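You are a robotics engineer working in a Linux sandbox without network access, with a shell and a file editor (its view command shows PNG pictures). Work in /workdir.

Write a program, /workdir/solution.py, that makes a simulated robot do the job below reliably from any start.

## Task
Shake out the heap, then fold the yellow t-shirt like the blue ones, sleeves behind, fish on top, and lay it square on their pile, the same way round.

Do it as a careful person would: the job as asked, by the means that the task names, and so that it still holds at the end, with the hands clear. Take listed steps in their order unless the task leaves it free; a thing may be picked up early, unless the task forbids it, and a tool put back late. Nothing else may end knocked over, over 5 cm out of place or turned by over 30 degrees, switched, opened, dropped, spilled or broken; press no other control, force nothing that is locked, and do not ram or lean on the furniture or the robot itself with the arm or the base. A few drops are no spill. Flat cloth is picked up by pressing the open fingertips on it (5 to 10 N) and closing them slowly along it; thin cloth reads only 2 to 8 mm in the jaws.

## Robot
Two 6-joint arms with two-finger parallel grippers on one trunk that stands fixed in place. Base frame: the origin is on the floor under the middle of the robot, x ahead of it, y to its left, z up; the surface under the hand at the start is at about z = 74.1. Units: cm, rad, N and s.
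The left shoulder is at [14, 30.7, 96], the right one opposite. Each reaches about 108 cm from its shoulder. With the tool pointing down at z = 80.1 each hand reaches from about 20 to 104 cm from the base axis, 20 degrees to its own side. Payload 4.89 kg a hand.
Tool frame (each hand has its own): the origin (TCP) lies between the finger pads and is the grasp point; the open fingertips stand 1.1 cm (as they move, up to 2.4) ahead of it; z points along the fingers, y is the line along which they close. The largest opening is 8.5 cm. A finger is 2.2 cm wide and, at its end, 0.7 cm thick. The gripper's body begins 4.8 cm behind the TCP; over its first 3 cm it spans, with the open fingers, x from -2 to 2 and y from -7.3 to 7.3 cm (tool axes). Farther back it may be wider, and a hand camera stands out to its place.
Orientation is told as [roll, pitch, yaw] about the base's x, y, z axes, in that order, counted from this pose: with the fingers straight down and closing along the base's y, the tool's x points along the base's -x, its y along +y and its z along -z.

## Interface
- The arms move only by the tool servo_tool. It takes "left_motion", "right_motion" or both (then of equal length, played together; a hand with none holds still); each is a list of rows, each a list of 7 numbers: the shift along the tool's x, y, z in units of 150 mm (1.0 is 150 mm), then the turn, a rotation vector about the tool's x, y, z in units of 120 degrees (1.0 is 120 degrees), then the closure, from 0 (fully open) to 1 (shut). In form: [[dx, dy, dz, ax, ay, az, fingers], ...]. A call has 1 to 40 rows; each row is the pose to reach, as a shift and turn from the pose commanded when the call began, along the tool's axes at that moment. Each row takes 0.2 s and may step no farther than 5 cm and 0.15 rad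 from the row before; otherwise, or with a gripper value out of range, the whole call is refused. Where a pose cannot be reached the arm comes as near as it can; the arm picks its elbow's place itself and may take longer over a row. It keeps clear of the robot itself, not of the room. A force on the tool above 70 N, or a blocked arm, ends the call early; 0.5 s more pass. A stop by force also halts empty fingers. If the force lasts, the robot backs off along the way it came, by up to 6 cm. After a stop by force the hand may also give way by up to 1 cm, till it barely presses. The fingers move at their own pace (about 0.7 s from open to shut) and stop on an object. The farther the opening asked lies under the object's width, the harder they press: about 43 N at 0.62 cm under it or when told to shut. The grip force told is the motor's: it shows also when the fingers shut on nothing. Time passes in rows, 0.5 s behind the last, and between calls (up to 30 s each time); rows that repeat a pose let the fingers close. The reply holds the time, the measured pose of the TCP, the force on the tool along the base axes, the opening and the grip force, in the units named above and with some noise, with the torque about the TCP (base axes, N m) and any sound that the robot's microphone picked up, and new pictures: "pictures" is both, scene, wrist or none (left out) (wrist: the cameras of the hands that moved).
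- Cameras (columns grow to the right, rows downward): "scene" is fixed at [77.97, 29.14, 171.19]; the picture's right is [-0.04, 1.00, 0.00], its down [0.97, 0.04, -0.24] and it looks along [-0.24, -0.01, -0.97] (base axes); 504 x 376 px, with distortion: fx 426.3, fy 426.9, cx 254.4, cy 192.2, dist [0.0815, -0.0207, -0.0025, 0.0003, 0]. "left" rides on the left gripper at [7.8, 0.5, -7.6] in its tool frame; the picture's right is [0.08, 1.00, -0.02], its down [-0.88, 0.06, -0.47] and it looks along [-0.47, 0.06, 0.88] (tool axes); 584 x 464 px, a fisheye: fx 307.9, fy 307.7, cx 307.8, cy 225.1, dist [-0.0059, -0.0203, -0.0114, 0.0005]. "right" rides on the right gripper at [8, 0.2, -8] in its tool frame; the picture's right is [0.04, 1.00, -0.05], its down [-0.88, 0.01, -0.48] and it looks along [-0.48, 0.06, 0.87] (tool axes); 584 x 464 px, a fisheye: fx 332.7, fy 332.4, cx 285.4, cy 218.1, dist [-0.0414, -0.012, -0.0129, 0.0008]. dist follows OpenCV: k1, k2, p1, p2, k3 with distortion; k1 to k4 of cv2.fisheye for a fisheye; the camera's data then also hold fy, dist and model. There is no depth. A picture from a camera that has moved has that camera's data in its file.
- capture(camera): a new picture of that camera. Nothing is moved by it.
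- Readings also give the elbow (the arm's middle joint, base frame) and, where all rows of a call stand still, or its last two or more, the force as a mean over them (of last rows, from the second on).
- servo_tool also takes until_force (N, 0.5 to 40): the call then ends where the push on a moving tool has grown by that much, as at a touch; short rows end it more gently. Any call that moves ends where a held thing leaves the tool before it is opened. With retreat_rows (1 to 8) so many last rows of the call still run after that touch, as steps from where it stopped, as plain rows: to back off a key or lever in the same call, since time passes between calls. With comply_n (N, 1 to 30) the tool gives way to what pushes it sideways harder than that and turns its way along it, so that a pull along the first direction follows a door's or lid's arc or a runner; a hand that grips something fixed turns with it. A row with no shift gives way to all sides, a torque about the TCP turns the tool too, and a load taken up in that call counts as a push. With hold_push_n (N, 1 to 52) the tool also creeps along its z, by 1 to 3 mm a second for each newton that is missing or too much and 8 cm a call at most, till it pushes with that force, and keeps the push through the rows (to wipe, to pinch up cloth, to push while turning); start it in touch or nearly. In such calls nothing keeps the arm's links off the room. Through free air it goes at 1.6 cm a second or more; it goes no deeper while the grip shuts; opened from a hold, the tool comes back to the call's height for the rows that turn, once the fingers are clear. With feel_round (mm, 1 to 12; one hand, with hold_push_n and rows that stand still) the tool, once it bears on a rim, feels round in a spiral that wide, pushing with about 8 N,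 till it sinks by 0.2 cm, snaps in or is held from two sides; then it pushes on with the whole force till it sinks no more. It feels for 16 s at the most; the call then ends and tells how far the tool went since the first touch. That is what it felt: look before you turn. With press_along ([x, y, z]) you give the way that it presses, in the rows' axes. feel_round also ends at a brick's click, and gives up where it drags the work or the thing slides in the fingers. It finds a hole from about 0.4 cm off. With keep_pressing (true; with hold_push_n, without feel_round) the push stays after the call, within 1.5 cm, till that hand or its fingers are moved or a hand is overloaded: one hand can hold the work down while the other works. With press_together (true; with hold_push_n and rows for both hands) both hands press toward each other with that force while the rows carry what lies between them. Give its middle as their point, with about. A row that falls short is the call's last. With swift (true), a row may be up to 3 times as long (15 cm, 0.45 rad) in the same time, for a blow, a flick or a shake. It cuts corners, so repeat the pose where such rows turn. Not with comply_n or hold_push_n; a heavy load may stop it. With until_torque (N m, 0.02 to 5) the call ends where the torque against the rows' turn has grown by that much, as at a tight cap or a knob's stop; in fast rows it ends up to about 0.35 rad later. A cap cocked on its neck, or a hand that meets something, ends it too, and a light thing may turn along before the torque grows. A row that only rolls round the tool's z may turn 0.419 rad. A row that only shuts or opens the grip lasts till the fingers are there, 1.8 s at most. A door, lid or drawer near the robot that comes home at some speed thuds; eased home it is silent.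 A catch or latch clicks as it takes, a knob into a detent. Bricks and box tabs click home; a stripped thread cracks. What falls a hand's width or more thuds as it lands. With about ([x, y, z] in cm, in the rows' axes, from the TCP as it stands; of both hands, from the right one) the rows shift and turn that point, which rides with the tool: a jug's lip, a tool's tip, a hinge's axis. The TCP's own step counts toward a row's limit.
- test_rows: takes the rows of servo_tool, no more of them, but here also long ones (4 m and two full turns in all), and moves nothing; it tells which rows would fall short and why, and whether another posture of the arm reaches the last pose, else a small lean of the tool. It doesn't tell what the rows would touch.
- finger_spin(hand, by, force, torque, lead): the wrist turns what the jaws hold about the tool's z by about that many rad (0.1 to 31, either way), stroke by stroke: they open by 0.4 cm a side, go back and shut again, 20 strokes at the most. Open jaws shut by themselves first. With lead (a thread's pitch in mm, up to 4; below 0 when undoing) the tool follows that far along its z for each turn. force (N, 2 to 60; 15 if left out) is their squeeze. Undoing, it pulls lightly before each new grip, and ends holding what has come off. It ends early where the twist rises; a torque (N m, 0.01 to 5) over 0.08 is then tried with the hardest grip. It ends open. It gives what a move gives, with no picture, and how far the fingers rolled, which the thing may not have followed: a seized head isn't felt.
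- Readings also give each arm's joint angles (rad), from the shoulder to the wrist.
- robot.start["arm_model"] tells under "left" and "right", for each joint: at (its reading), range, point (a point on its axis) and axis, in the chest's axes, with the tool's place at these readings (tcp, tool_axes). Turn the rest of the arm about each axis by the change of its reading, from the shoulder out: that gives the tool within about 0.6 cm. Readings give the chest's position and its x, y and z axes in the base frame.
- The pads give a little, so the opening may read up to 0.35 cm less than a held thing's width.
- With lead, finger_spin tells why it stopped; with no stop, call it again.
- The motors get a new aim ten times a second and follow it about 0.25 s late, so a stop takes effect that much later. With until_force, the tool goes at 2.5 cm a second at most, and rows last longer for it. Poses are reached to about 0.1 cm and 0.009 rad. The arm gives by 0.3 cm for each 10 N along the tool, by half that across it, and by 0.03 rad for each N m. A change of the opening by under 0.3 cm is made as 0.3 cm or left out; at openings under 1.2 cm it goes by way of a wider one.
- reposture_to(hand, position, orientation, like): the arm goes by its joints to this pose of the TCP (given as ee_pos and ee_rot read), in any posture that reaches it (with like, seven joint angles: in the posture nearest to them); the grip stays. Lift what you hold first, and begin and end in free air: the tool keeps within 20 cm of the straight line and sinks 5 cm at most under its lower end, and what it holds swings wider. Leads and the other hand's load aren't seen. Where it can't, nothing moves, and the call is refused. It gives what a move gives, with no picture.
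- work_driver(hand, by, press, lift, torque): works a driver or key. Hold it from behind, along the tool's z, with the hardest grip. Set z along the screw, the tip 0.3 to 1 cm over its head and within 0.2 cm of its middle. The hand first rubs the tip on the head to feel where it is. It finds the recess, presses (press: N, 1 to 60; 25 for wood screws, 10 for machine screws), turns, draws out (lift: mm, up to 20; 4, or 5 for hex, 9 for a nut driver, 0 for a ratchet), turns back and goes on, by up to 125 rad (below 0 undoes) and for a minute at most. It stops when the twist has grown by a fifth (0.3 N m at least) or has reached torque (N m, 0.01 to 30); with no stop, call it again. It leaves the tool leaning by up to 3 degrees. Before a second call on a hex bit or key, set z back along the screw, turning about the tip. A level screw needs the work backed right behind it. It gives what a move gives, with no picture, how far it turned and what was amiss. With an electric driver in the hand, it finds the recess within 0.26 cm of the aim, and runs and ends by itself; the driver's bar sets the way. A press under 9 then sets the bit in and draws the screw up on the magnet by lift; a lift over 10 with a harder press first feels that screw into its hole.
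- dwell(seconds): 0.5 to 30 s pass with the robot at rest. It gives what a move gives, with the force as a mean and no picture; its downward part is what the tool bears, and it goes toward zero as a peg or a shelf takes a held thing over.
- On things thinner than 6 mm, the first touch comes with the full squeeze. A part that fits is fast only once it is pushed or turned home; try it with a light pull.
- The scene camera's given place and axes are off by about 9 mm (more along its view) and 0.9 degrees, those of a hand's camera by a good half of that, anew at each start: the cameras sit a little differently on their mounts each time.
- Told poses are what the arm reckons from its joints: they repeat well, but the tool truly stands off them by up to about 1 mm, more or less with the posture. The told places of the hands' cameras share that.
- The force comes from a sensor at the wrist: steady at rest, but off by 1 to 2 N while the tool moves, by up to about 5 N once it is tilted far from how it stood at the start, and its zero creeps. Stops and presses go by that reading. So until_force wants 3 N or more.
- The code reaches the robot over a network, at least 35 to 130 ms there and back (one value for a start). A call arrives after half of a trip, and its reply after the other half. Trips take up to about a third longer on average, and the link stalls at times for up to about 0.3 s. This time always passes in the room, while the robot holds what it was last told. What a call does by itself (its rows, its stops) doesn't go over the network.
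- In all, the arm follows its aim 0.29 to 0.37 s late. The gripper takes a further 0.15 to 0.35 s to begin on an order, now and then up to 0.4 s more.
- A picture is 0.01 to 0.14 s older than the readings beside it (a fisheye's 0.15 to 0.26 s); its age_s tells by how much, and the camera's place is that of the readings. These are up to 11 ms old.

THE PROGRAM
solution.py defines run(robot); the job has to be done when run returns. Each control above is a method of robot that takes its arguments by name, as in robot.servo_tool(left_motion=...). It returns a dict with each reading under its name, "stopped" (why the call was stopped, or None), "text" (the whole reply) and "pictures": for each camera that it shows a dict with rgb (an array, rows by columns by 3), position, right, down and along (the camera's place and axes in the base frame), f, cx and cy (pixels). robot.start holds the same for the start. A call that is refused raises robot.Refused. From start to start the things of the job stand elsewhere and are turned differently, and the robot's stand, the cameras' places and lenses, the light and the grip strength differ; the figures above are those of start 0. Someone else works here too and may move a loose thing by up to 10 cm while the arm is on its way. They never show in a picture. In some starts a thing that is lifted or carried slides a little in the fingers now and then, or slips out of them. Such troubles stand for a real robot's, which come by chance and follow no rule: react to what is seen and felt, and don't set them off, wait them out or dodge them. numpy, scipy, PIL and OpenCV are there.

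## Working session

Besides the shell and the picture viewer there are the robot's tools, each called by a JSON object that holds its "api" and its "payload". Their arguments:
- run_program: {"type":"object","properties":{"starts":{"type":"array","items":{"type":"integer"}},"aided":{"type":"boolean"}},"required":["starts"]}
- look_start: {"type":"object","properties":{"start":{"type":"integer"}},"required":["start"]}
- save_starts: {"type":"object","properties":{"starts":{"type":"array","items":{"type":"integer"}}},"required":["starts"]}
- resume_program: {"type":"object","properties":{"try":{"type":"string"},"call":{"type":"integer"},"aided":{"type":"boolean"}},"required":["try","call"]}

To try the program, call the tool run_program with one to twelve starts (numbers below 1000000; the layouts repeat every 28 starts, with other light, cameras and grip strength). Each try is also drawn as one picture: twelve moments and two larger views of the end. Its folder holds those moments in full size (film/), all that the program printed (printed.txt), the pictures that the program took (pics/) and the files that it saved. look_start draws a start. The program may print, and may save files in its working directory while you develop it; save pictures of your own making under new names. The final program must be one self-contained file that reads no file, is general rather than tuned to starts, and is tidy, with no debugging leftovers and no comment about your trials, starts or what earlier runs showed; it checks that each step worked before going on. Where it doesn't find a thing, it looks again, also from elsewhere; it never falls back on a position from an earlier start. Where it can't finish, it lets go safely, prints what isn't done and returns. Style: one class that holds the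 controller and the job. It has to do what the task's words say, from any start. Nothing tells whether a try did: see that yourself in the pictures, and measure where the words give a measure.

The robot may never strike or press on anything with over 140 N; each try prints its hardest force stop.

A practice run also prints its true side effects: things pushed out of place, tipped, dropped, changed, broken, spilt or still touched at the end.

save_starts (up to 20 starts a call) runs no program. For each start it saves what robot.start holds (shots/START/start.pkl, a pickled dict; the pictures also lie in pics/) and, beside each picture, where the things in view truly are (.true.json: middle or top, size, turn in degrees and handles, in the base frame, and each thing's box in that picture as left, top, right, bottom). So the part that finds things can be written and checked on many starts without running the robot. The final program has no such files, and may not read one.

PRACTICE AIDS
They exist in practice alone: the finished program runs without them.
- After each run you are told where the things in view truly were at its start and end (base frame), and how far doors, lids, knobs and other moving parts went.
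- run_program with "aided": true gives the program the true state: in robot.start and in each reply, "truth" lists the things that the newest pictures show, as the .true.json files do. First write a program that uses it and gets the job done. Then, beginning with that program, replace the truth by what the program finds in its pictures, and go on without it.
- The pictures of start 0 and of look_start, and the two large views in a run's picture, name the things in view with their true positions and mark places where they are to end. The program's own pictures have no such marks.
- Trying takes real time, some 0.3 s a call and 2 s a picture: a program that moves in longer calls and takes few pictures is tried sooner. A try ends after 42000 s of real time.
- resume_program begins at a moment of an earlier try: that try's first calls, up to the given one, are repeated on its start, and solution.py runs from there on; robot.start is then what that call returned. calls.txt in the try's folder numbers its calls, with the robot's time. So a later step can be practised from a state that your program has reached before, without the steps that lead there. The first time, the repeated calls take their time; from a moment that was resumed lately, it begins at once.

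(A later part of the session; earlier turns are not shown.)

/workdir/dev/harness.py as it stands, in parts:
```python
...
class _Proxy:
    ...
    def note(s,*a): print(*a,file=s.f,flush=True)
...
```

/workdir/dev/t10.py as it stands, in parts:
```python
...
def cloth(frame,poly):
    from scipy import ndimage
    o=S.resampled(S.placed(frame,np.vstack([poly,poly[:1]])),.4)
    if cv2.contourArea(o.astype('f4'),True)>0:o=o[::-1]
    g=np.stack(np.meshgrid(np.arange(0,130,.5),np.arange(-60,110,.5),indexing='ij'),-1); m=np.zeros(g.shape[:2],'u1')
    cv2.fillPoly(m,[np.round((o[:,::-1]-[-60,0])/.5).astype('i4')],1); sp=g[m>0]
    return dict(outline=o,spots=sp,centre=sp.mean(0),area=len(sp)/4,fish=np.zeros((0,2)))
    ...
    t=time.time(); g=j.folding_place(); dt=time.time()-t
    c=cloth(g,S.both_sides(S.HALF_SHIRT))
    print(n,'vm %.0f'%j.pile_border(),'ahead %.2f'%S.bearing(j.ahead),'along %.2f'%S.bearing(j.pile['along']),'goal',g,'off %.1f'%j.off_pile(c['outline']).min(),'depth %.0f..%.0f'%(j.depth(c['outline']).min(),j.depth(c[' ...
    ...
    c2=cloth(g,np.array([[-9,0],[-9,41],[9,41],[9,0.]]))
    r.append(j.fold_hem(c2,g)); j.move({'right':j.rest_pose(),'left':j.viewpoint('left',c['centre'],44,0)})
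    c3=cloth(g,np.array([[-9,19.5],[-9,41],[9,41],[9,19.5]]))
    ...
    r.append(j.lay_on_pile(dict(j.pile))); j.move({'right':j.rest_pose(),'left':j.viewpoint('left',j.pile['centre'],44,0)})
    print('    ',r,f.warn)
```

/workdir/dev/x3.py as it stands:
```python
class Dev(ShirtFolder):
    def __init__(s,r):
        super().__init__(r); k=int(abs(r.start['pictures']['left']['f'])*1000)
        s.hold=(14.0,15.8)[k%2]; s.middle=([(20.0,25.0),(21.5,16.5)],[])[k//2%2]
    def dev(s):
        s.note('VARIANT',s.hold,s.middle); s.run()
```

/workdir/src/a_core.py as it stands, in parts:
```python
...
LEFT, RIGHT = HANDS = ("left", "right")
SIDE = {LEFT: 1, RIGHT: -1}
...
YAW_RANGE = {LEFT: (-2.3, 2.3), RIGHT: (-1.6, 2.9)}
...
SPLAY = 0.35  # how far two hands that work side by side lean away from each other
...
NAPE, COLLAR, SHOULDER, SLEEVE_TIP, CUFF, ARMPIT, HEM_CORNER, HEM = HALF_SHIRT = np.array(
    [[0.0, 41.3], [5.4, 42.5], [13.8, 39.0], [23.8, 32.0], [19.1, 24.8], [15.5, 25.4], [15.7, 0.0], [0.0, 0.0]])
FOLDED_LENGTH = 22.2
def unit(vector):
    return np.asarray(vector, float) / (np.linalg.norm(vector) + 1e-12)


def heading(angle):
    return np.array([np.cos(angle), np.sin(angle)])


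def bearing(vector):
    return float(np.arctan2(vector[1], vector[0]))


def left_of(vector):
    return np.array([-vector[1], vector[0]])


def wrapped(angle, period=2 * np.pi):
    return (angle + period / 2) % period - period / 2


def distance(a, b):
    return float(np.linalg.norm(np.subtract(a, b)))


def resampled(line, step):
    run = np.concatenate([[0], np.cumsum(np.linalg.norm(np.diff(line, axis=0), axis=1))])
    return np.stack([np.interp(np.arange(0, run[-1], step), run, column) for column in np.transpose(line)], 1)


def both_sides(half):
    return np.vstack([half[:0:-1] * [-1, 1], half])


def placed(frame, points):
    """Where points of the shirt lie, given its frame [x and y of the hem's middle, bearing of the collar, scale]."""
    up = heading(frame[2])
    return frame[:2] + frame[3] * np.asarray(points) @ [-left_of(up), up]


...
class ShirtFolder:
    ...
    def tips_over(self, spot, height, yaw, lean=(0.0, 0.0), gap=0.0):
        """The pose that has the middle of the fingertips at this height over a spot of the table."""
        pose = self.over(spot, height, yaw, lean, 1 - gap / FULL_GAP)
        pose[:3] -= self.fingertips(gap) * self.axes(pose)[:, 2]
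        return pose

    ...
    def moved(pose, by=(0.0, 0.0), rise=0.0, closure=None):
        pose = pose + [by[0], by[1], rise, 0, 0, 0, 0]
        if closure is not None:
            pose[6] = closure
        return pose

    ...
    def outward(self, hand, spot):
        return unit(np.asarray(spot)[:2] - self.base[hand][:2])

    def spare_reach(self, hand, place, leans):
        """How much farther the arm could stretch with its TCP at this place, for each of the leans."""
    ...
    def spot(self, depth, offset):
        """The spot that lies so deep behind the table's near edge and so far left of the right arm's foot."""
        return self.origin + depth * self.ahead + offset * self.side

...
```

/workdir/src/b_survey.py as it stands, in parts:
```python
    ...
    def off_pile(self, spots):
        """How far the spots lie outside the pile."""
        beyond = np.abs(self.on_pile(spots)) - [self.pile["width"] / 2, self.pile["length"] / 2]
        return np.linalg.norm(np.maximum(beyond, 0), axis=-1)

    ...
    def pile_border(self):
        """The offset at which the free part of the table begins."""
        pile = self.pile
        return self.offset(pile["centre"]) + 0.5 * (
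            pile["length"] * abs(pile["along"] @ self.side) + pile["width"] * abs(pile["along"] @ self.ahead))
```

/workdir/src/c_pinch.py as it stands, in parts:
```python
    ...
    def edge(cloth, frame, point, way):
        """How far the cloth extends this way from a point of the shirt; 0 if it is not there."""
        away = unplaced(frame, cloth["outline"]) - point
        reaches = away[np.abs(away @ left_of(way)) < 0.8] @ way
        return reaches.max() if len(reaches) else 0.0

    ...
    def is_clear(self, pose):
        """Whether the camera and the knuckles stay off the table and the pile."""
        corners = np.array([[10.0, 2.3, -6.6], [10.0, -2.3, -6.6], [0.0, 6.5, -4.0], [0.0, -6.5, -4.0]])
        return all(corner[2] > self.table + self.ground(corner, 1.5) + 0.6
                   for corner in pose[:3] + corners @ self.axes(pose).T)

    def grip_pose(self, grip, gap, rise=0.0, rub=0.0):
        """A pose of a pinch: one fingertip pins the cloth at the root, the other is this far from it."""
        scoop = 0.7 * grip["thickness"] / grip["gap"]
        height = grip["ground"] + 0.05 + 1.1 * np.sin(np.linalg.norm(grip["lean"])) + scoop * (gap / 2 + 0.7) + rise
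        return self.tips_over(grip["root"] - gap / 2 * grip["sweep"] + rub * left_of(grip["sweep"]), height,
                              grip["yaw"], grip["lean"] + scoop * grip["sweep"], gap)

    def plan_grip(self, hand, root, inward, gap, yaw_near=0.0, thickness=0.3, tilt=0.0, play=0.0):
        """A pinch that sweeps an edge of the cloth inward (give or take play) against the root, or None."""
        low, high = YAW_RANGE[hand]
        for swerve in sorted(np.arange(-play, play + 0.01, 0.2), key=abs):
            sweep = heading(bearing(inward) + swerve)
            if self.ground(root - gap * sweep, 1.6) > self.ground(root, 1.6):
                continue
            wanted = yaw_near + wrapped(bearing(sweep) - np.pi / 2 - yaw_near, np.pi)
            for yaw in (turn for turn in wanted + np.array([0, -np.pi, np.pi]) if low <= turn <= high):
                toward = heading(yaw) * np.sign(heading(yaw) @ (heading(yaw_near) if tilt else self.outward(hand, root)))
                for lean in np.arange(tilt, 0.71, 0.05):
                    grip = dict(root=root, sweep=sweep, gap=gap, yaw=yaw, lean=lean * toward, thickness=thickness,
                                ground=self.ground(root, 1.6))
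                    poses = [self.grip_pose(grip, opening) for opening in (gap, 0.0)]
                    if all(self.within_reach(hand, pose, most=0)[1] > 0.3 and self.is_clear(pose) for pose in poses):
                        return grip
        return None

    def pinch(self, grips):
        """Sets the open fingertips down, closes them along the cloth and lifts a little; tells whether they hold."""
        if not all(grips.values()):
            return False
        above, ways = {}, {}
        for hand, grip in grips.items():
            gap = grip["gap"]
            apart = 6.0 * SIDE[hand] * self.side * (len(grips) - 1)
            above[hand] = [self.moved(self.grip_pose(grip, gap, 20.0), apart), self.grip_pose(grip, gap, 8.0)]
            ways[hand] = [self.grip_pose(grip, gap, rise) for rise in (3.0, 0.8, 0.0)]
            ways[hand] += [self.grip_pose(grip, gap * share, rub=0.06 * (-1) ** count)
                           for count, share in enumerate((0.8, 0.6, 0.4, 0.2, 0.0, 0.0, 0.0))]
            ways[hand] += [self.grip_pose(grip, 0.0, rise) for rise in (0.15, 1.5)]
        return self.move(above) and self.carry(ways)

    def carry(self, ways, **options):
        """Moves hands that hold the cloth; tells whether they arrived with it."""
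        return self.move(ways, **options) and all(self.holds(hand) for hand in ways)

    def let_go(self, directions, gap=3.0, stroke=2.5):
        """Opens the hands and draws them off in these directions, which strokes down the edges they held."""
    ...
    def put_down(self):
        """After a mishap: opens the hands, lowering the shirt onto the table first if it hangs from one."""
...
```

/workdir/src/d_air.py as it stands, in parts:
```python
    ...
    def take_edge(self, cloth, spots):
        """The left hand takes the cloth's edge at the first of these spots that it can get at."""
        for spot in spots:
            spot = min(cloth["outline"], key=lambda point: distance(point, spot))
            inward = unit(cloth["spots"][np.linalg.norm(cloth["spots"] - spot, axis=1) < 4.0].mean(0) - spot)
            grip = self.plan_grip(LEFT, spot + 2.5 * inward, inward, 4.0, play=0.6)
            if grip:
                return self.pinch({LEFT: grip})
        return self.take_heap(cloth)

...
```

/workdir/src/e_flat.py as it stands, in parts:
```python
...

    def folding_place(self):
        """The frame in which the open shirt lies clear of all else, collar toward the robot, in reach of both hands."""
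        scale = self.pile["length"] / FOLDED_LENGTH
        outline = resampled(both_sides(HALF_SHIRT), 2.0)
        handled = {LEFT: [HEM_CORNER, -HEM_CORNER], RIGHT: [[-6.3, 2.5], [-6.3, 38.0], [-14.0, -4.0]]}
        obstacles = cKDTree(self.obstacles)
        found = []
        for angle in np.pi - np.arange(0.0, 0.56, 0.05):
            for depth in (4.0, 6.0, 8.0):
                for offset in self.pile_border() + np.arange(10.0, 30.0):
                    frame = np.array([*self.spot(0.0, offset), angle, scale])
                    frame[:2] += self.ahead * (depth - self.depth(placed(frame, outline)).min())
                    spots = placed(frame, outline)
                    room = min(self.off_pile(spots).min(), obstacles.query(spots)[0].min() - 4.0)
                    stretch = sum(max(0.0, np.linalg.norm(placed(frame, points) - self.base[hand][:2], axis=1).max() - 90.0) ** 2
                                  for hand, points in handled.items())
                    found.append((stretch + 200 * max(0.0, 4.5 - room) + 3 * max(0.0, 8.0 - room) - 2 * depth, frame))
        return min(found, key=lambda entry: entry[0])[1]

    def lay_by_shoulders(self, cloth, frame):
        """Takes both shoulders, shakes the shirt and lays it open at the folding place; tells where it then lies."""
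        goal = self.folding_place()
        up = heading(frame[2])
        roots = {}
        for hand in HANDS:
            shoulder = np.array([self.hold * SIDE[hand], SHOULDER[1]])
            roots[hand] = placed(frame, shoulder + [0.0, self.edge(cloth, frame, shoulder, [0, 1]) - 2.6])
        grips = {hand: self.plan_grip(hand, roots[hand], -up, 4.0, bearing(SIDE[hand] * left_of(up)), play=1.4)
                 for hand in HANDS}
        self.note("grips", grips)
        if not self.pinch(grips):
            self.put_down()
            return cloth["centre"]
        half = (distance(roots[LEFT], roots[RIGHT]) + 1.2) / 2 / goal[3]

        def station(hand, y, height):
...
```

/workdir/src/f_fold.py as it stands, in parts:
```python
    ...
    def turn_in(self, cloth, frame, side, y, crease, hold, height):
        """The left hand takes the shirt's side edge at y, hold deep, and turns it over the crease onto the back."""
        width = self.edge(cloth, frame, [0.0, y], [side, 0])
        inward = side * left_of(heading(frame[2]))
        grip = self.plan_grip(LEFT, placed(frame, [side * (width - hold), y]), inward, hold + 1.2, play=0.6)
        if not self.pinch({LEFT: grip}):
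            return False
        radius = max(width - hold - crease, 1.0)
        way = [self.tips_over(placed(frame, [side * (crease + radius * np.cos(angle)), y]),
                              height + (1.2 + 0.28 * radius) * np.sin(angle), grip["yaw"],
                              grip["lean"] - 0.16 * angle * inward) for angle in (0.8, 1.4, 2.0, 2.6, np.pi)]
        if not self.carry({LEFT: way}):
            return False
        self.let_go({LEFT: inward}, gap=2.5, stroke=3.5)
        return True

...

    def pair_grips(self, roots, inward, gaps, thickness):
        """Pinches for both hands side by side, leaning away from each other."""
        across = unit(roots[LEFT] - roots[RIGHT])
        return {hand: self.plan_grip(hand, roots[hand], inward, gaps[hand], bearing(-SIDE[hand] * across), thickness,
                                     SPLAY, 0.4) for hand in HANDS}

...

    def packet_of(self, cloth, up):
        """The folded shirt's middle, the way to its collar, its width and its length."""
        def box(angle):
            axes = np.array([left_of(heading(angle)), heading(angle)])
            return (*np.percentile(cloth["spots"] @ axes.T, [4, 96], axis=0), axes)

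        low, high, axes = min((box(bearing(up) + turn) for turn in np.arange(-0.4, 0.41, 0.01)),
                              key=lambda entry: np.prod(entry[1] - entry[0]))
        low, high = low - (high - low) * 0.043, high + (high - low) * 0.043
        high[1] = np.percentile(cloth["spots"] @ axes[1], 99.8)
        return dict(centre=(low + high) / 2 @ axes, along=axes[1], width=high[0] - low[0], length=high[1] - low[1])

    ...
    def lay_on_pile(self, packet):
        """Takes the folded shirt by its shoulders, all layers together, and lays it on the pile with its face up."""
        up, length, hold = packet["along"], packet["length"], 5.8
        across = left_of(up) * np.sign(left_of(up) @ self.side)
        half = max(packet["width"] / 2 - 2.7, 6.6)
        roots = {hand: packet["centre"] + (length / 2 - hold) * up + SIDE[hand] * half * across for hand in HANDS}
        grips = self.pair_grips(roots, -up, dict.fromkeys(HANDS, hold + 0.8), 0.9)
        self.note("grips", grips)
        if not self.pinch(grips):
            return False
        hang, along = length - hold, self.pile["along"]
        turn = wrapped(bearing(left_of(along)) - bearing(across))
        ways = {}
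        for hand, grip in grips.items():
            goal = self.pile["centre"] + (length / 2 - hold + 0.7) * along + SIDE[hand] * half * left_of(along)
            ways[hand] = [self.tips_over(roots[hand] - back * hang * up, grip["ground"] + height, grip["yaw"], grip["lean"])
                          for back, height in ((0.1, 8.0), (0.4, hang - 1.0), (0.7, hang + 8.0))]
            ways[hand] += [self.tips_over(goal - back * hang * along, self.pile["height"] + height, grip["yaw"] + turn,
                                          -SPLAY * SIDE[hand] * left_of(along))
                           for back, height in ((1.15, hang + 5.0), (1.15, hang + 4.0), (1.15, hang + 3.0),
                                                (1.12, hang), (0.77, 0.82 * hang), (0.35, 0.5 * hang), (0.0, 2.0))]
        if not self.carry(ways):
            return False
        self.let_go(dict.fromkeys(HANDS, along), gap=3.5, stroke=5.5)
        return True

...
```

View /workdir/v/a.png

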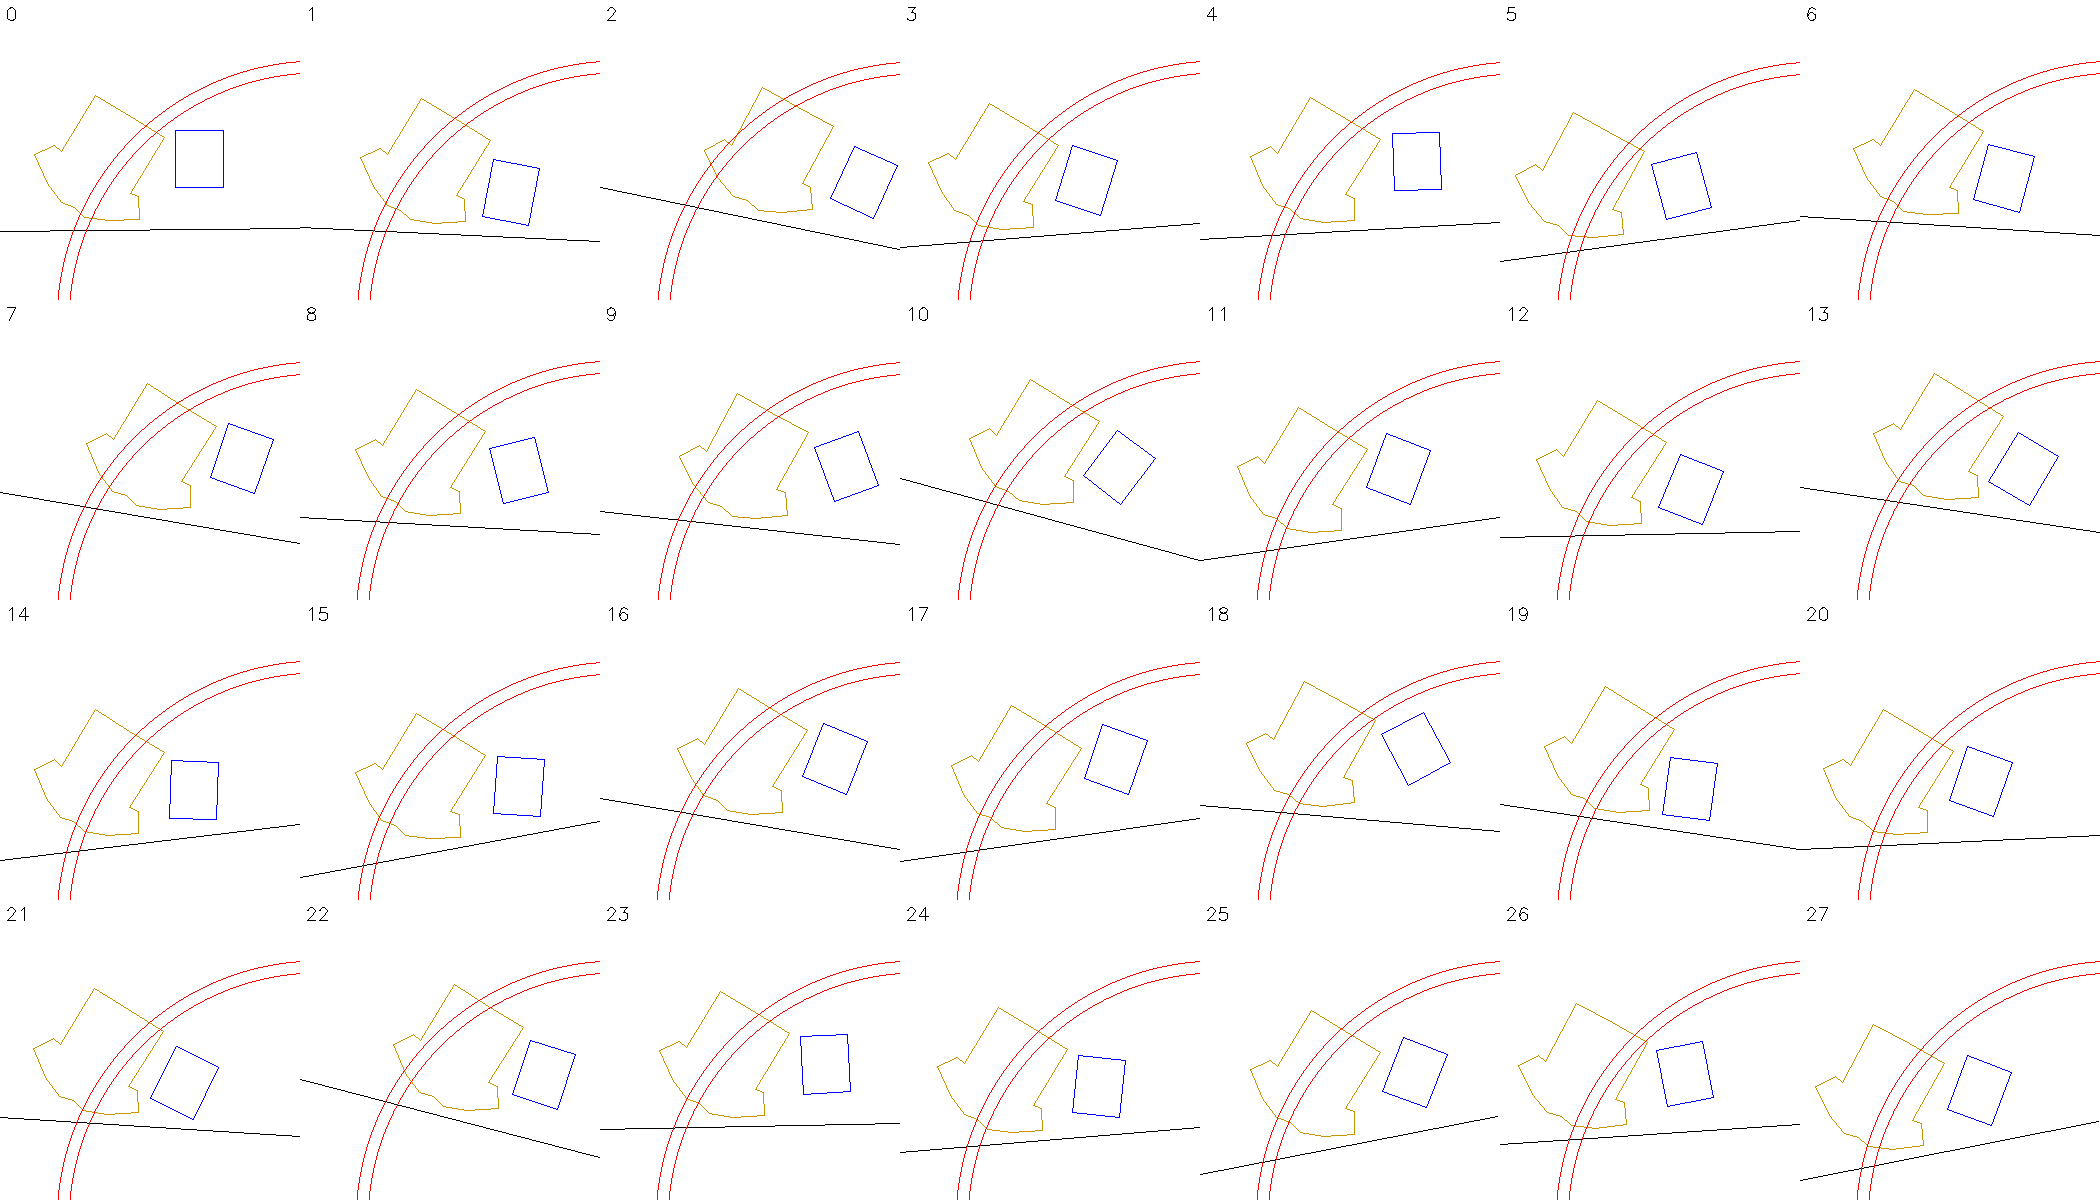

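```bash
cd /workdir && python3 - <<'E'
def sub(p,a,b):
    s=open(p).read(); assert s.count(a)==1,(p,a,s.count(a)); open(p,'w').write(s.replace(a,b))
def between(p,a,b,new):
    s=open(p).read(); i=s.index(a); k=s.index(b,i) if b else len(s); open(p,'w').write(s[:i]+new+s[k:])
open('dev/ed.py','w').write('''def sub(p,a,b):
    p='/workdir/src/'+p if '/' not in p else p
    s=open(p).read(); assert s.count(a)==1,(p,a,s.count(a)); open(p,'w').write(s.replace(a,b))
def between(p,a,b,new):
    p='/workdir/src/'+p if '/' not in p else p
    s=open(p).read(); i=s.index(a); k=s.index(b,i) if b else len(s); open(p,'w').write(s[:i]+new+s[k:])
''')
between('src/c_pinch.py','    def plan_grip','    def pinch(','''    def plan_grip(self, hand, root, inward, gap, swerves, yaw_near=0.0, thickness=0.3, splay=None):
        """A pinch that sweeps an edge of the cloth against the root, inward or within the swerves of that.

        It is as straight and upright as the arm's reach allows, but leans toward splay. None if there is none.
        """
        low, high = YAW_RANGE[hand]
        choices = [(swerve, lean) for swerve in np.arange(swerves[0], swerves[1] + 0.01, 0.1)
                   for lean in np.arange(0.0 if splay is None else SPLAY, 0.76, 0.05)]
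        for swerve, lean in sorted(choices, key=lambda choice: np.hypot(choice[0], 2 * choice[1])):
            sweep = heading(bearing(inward) + swerve)
            if self.ground(root - gap * sweep, 1.4) > self.ground(root, 1.4):
                continue
            wanted = yaw_near + wrapped(bearing(sweep) - np.pi / 2 - yaw_near, np.pi)
            toward = left_of(sweep) * np.sign(left_of(sweep) @ (self.outward(hand, root) if splay is None else splay))
            for yaw in (turn for turn in wanted + np.array([0, -np.pi, np.pi]) if low <= turn <= high):
                grip = dict(root=root, sweep=sweep, gap=gap, yaw=yaw, lean=lean * toward, thickness=thickness,
                            ground=self.ground(root, 1.4))
                if all(self.spare_reach(hand, pose[:3], pose[None, 4:6]) > 0.3 and self.is_clear(pose)
                       for pose in (self.grip_pose(grip, opening) for opening in (gap, 0.0))):
                    return grip
        return None

''')
sub('src/d_air.py','inward, 4.0, play=0.6)','inward, 4.0, (-0.8, 0.8))')
sub('src/e_flat.py','-up, 4.0, bearing(SIDE[hand] * left_of(up)), play=1.4)','-up, 4.0, (-1.4, 1.4), bearing(SIDE[hand] * left_of(up)))')
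between('src/e_flat.py','    def folding_place','    def lay_by_shoulders','''    def folding_place(self):
        """The frame in which the open shirt lies clear of all else, collar toward the robot, in reach of both hands."""
        scale = self.pile["length"] / FOLDED_LENGTH
        outline = resampled(both_sides(HALF_SHIRT), 2.0)
        finger_room = 1.5 * (np.abs(outline[:, 0]) > CUFF[0] - 1)
        handled = ((LEFT, [6.4, 1.0], 87.0), (LEFT, HEM_CORNER, 96.0), (RIGHT, [-6.4, 2.0], 96.0), (RIGHT, [-6.6, 37.0], 95.0))
        obstacles = cKDTree(self.obstacles)
        found = []
        for angle in np.pi - np.arange(0.0, 0.71, 0.05):
            for depth in (2.5, 3.5, 4.5, 6.0):
                for offset in self.pile_border() + np.arange(8.0, 36.0):
                    frame = np.array([*self.spot(0.0, offset), angle, scale])
                    frame[:2] += self.ahead * (depth - self.depth(placed(frame, outline)).min())
                    spots = placed(frame, outline)
                    room = min((self.off_pile(spots) - finger_room).min(), obstacles.query(spots)[0].min() - 5.0)
                    stretch = sum(max(0.0, distance(placed(frame, point), self.base[hand][:2]) - easy) ** 2
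                                  for hand, point, easy in handled)
                    crowding = 200 * max(0.0, 2.5 - room) + 2 * max(0.0, 7.0 - room) ** 2 + 2 * (6.0 - depth) ** 2
                    found.append((stretch + crowding + 20 * (np.pi - angle) ** 2, frame))
        return min(found, key=lambda entry: entry[0])[1]

    def draw_near(self, cloth, spot):
        """The left hand drags the cloth by its edge at this spot a little toward the right arm."""
        way = -self.outward(RIGHT, spot)
        room = [by for by in np.arange(1.0, 7.1) if self.off_pile(spot + by * way) > 3 and self.depth(spot + by * way) > 1]
        if room and self.take_edge(cloth, [spot]):
            pose = self.moved(self.pose(LEFT), (room[-1] + 1.0) * way, -0.5)
            self.carry({LEFT: pose}, pace=2.0)
            self.let_go({LEFT: way})
        self.put_down()

''')
sub('src/f_fold.py','inward, hold + 1.2, play=0.6)','inward, hold + 1.2, (-1.0, 1.0))')
between('src/f_fold.py','    def pair_grips','    def packet_of','''    def pair_grips(self, roots, inward, gap, thickness):
        """Pinches for both hands side by side at two corners, leaning away from each other."""
        across = unit(roots[LEFT] - roots[RIGHT])
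        grips = {}
        for hand in HANDS:
            splay = -SIDE[hand] * across
            swerves = np.sort(np.sign(left_of(inward) @ splay) * np.array([-0.2, 1.0]))
            grips[hand] = self.plan_grip(hand, roots[hand], inward, gap, swerves, bearing(across), thickness, splay)
        return grips

    def fold_hem(self, cloth, up):
        """Takes the hem by its corners and folds it up to the shoulders."""
        strip = self.packet_of(cloth, up)
        up = strip["along"]
        frame = np.array([*strip["centre"] - strip["length"] / 2 * up, bearing(up), 1.0])
        roots = {}
        for hand in HANDS:
            x = SIDE[hand] * max(self.edge(cloth, frame, [0.0, 4.0], [SIDE[hand], 0]) - 2.4, 6.4)
            roots[hand] = np.array([x, 2.8 - self.edge(cloth, frame, [x, 0.0], [0, -1])])
        grips = self.pair_grips({hand: placed(frame, roots[hand]) for hand in HANDS}, up, 4.2, 0.5)
        self.note("grips", strip, roots, grips)
        if not all(grips.values()):
            return self.draw_near(cloth, placed(frame, [-strip["width"] / 2, 9.0]))
        if not self.pinch(grips):
            return self.put_down()
        half = min((roots[LEFT][0] - roots[RIGHT][0]) / 2 + 0.2, 7.2)
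        ways = {}
        for hand, grip in grips.items():
            goal = np.array([SIDE[hand] * half, strip["length"] - 6.2])
            ways[hand] = [self.tips_over(placed(frame, roots[hand] + share * (goal - roots[hand])), height, grip["yaw"],
                                         grip["lean"] - 0.45 * share * up)
                          for share, height in ((0.12, 6.0), (0.35, 10.0), (0.6, 10.0), (0.85, 6.5), (1.0, 2.6))]
        if not self.carry(ways):
            return self.put_down()
        return self.let_go(dict.fromkeys(HANDS, up), gap=2.5, stroke=3.5)

''')
sub('src/f_fold.py','dict.fromkeys(HANDS, hold + 0.8), 0.9)','hold + 0.8, 0.9)')
E
sed -i 's/r.append(j.fold_hem(c2,g))/j.fold_hem(c2,S.heading(g[2]))/' dev/t10.py
python3 - <<'E'
p='/workdir/dev/t10.py'; s=open(p).read()
s=s.replace("print('    ',r,f.warn)","print('    ',r,f.warn); print('    ',[[g and (round(S.wrapped(S.bearing(g['sweep'])-G[2],np.pi),1),round(float(np.linalg.norm(g['lean'])),2)) for g in a[-1].values()] for a in notes if a[0]=='grips'][:3])").replace("    c=cloth(g,S.both","    G=g; c=cloth(g,S.both")
open(p,'w').write(s)
E
dev/mk.sh dev/x3.py; time python3 dev/t10.py
```

```text
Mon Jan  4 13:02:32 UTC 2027
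0 vm 56 ahead 0.01 along 0.00 goal [87.5  32.09  2.64  1.03] off 3.1 depth 2..52 0.1s
     [[-8.0], True, True, True, True, True, True] []
     [[(np.float64(0.0), 0.0), (np.float64(0.0), 0.0)], [(np.float64(-0.0), 0.35), (np.float64(-0.5), 0.5)], [(np.float64(-0.1), 0.35), (np.float64(-0.1), 0.35)]]
1 vm 56 ahead -0.04 along -0.19 goal [88.64 22.63  2.49  1.03] off 6.0 depth 6..56 0.1s
     [[-8.0], True, True, True, True, True, True] []
     [[(np.float64(0.0), 0.0), (np.float64(0.0), 0.0)], [(np.float64(0.5), 0.35), (np.float64(-0.0), 0.35)], [(np.float64(0.1), 0.35), (np.float64(0.1), 0.35)]]
2 vm 44 ahead -0.20 along -0.42 goal [93.88 13.69  2.84  1.03] off 7.2 depth 3..49 0.1s
     [[-8.0], True, True, True, True, True, True] []
     [[(np.float64(0.0), 0.0), (np.float64(0.0), 0.0)], [(np.float64(0.5), 0.35), (np.float64(-0.3), 0.35)], [(np.float64(-0.1), 0.35), (np.float64(-0.1), 0.35)]]
3 vm 61 ahead 0.08 along -0.31 goal [85.28 33.53  2.64  1.03] off 3.4 depth 3..54 0.1s
     [[-8.0], True, True, True, True, True, True] []
     [[(np.float64(0.0), 0.0), (np.float64(0.0), 0.0)], [(np.float64(-0.0), 0.35), (np.float64(-0.8), 0.5)], [(np.float64(-0.1), 0.35), (np.float64(-0.1), 0.35)]]
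4 vm 47 ahead 0.05 along 0.03 goal [88.42 27.02  2.59  1.03] off 5.1 depth 4..55 0.1s
     [[-8.0], True, True, True, True, True, True] []
     [[(np.float64(0.0), 0.0), (np.float64(0.0), 0.0)], [(np.float64(0.2), 0.35), (np.float64(-0.2), 0.4)], [(np.float64(0.1), 0.35), (np.float64(0.1), 0.35)]]
5 vm 58 ahead 0.13 along 0.26 goal [83.84 38.69  2.74  1.03] off 2.4 depth 4..55 0.1s
     [[-8.0], True, True, True, True, True, True] []
     [[(np.float64(0.0), 0.0), (np.float64(0.0), 0.0)], [(np.float64(0.0), 0.35), None], [(np.float64(0.1), 0.35), (np.float64(0.1), 0.35)]]
6 vm 61 ahead -0.06 along -0.26 goal [91.47 25.5   2.59  1.03] off 4.6 depth 4..54 0.1s
     [[-8.0], True, True, True, True, True, True] []
     [[(np.float64(0.0), 0.0), (np.float64(0.0), 0.0)], [(np.float64(0.6), 0.35), (np.float64(-0.7), 0.45)], [(np.float64(-0.1), 0.35), (np.float64(-0.1), 0.35)]]
7 vm 52 ahead -0.17 along -0.33 goal [93.03 14.56  2.59  1.03] off 6.3 depth 3..52 0.1s
     [[-8.0], True, True, True, True, True, True] []
     [[(np.float64(0.0), 0.0), (np.float64(0.0), 0.0)], [(np.float64(0.7), 0.4), (np.float64(0.0), 0.35)], [(np.float64(0.1), 0.35), (np.float64(0.1), 0.35)]]
8 vm 55 ahead -0.05 along 0.24 goal [90.98 24.77  2.54  1.03] off 5.0 depth 4..55 0.1s
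     [[-8.0], True, True, True, True, True, True] [('lay_on_pile<<module>', {'near': 2.2})]
     [[(np.float64(0.0), 0.0), (np.float64(0.0), 0.0)], [(np.float64(0.6), 0.35), (np.float64(-0.6), 0.4)], [(np.float64(0.1), 0.35), (np.float64(0.1), 0.35)]]
9 vm 48 ahead -0.10 along 0.35 goal [90.6  17.97  2.64  1.03] off 7.1 depth 4..53 0.1s
     [[-8.0], True, True, True, True, True, True] [('lay_on_pile<<module>', {'near': 2.3})]
     [[(np.float64(0.0), 0.0), (np.float64(0.0), 0.0)], [(np.float64(0.4), 0.35), (np.float64(0.0), 0.35)], [(np.float64(0.1), 0.35), (np.float64(0.1), 0.35)]]
10 vm 67 ahead -0.26 along -0.65 goal [92.58 19.    2.49  1.03] off 6.1 depth 2..51 0.1s
     [[-8.0], True, True, True, True, True, True] [('<module>', {'left jump': 0.47})]
     [[(np.float64(0.0), 0.0), (np.float64(0.0), 0.0)], [(np.float64(0.9), 0.35), (np.float64(-0.0), 0.35)], [(np.float64(0.1), 0.35), (np.float64(0.1), 0.35)]]
11 vm 53 ahead 0.14 along -0.37 goal [84.7  32.25  2.69  1.03] off 5.3 depth 4..55 0.1s
     [[-8.0], True, True, True, True, True, True] []
     [[(np.float64(0.0), 0.0), (np.float64(0.0), 0.0)], [(np.float64(-0.0), 0.35), (np.float64(-0.5), 0.4)], [(np.float64(-0.1), 0.35), (np.float64(-0.1), 0.35)]]
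12 vm 63 ahead 0.02 along -0.38 goal [85.87 30.34  2.54  1.03] off 4.9 depth 3..54 0.1s
     [[-8.0], True, True, True, True, True, True] []
     [[(np.float64(0.0), 0.0), (np.float64(0.0), 0.0)], [(np.float64(-0.0), 0.35), (np.float64(-0.3), 0.35)], [(np.float64(0.1), 0.35), (np.float64(0.1), 0.35)]]
13 vm 59 ahead -0.15 along -0.54 goal [94.55 16.04  2.44  1.03] off 6.0 depth 2..53 0.1s
     [[-8.0], True, True, True, True, True, True] []
     [[(np.float64(0.0), 0.0), (np.float64(0.0), 0.0)], [(np.float64(1.0), 0.45), (np.float64(-0.1), 0.35)], [(np.float64(-0.1), 0.35), (np.float64(-0.1), 0.35)]]
14 vm 54 ahead 0.11 along -0.03 goal [83.69 33.49  2.69  1.03] off 4.7 depth 4..55 0.1s
     [[-8.0], True, True, True, True, True, True] []
     [[(np.float64(0.0), 0.0), (np.float64(0.0), 0.0)], [(np.float64(-0.0), 0.35), (np.float64(-0.7), 0.4)], [(np.float64(-0.1), 0.35), (np.float64(-0.1), 0.35)]]
15 vm 41 ahead 0.18 along -0.07 goal [83.64 26.19  2.74  1.03] off 6.6 depth 6..56 0.1s
     [[-8.0], True, True, True, True, True, True] []
     [[(np.float64(0.0), 0.0), (np.float64(0.0), 0.0)], [(np.float64(-0.0), 0.35), (np.float64(-0.0), 0.35)], [(np.float64(0.1), 0.35), (np.float64(0.1), 0.35)]]
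16 vm 55 ahead -0.17 along -0.38 goal [91.12 18.07  2.59  1.03] off 6.8 depth 3..52 0.1s
     [[-8.0], True, True, True, True, True, True] [('<module>', {'left jump': 0.45})]
     [[(np.float64(0.0), 0.0), (np.float64(0.0), 0.0)], [(np.float64(0.6), 0.35), (np.float64(-0.0), 0.35)], [(np.float64(-0.1), 0.35), (np.float64(-0.1), 0.35)]]
17 vm 45 ahead 0.14 along -0.33 goal [84.89 27.68  2.64  1.03] off 6.2 depth 4..55 0.1s
     [[-8.0], True, True, True, True, True, True] []
     [[(np.float64(0.0), 0.0), (np.float64(0.0), 0.0)], [(np.float64(0.0), 0.35), (np.float64(-0.1), 0.35)], [(np.float64(-0.1), 0.35), (np.float64(-0.1), 0.35)]]
18 vm 61 ahead -0.09 along 0.49 goal [93.25 27.44  2.64  1.03] off 2.7 depth 2..52 0.1s
     [[-8.0], True, True, True, True, True, True] [('<module>', {'left jump': 0.46}), ('lay_on_pile<<module>', {'near': 1.4})]
     [[(np.float64(0.0), 0.0), (np.float64(0.0), 0.0)], [(np.float64(0.6), 0.35), (np.float64(-0.7), 0.6)], [(np.float64(-0.1), 0.35), (np.float64(-0.1), 0.35)]]
19 vm 68 ahead -0.15 along -0.14 goal [90.98 27.21  2.54  1.03] off 3.0 depth 3..53 0.1s
     [[-8.0], True, True, True, True, True, True] []
     [[(np.float64(0.0), 0.0), (np.float64(0.0), 0.0)], [(np.float64(0.6), 0.35), (np.float64(-0.2), 0.5)], [(np.float64(-0.1), 0.35), (np.float64(0.0), 0.35)]]
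20 vm 65 ahead 0.04 along -0.33 goal [84.42 35.86  2.69  1.03] off 3.3 depth 4..54 0.1s
     [[-8.0], True, True, True, True, True, True] []
     [[(np.float64(0.0), 0.0), (np.float64(0.0), 0.0)], [(np.float64(-0.0), 0.35), (np.float64(-0.9), 0.6)], [(np.float64(0.1), 0.35), (np.float64(0.1), 0.35)]]
21 vm 70 ahead -0.06 along -0.45 goal [89.15 30.79  2.54  1.03] off 4.2 depth 2..53 0.1s
     [[-8.0], True, True, True, True, True, True] [('fold_hem<<module>', {'right short': 10.0}), ('let_go<fold_hem', {'right short': 13.7}), ('<module>', {'right jump': 0.6})]
     [[(np.float64(0.0), 0.0), (np.float64(0.0), 0.05)], [(np.float64(0.5), 0.35), (np.float64(-0.8), 0.6)], [(np.float64(-0.1), 0.35), (np.float64(0.3), 0.4)]]
22 vm 54 ahead -0.25 along -0.31 goal [93.58 13.57  2.64  1.03] off 8.0 depth 3..51 0.1s
     [[-8.0], True, True, True, True, True, True] []
     [[(np.float64(0.0), 0.0), (np.float64(0.0), 0.0)], [(np.float64(0.7), 0.35), (np.float64(-0.1), 0.35)], [(np.float64(-0.1), 0.35), (np.float64(-0.1), 0.35)]]
23 vm 46 ahead 0.02 along 0.05 goal [90.23 24.11  2.54  1.03] off 5.9 depth 4..55 0.1s
     [[-8.0], True, True, True, True, True, True] []
     [[(np.float64(0.0), 0.0), (np.float64(0.0), 0.0)], [(np.float64(0.6), 0.35), (np.float64(-0.3), 0.35)], [(np.float64(0.1), 0.35), (np.float64(0.1), 0.35)]]
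24 vm 55 ahead 0.08 along -0.10 goal [84.65 31.94  2.64  1.03] off 5.3 depth 4..55 0.1s
     [[-8.0], True, True, True, True, True, True] []
     [[(np.float64(0.0), 0.0), (np.float64(0.0), 0.0)], [(np.float64(0.0), 0.35), (np.float64(-0.1), 0.45)], [(np.float64(-0.1), 0.35), (np.float64(-0.1), 0.35)]]
25 vm 43 ahead 0.19 along -0.37 goal [85.13 26.41  2.74  1.03] off 6.6 depth 6..56 0.1s
     [[-8.0], True, True, True, True, True, True] []
     [[(np.float64(0.0), 0.0), (np.float64(0.0), 0.0)], [(np.float64(-0.0), 0.35), (np.float64(-0.0), 0.35)], [(np.float64(0.1), 0.35), (np.float64(0.1), 0.35)]]
26 vm 60 ahead 0.06 along 0.19 goal [86.63 38.4   2.79  1.03] off 2.6 depth 3..52 0.1s
     [[-8.0], True, True, True, True, True, True] []
     [[(np.float64(0.0), 0.0), (np.float64(0.0), 0.0)], [(np.float64(-0.0), 0.35), None], [(np.float64(-0.1), 0.35), (np.float64(-0.1), 0.35)]]
27 vm 58 ahead 0.19 along -0.37 goal [77.78 39.56  2.74  1.03] off 5.6 depth 3..54 0.1s
     [[-8.0], True, True, True, True, True, True] []
     [[(np.float64(0.0), 0.0), (np.float64(0.0), 0.0)], [(np.float64(0.0), 0.35), (np.float64(-0.5), 0.4)], [(np.float64(0.1), 0.35), (np.float64(0.1), 0.35)]]
real	0m56.929s
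user	0m56.989s
sys	0m0.104s
```

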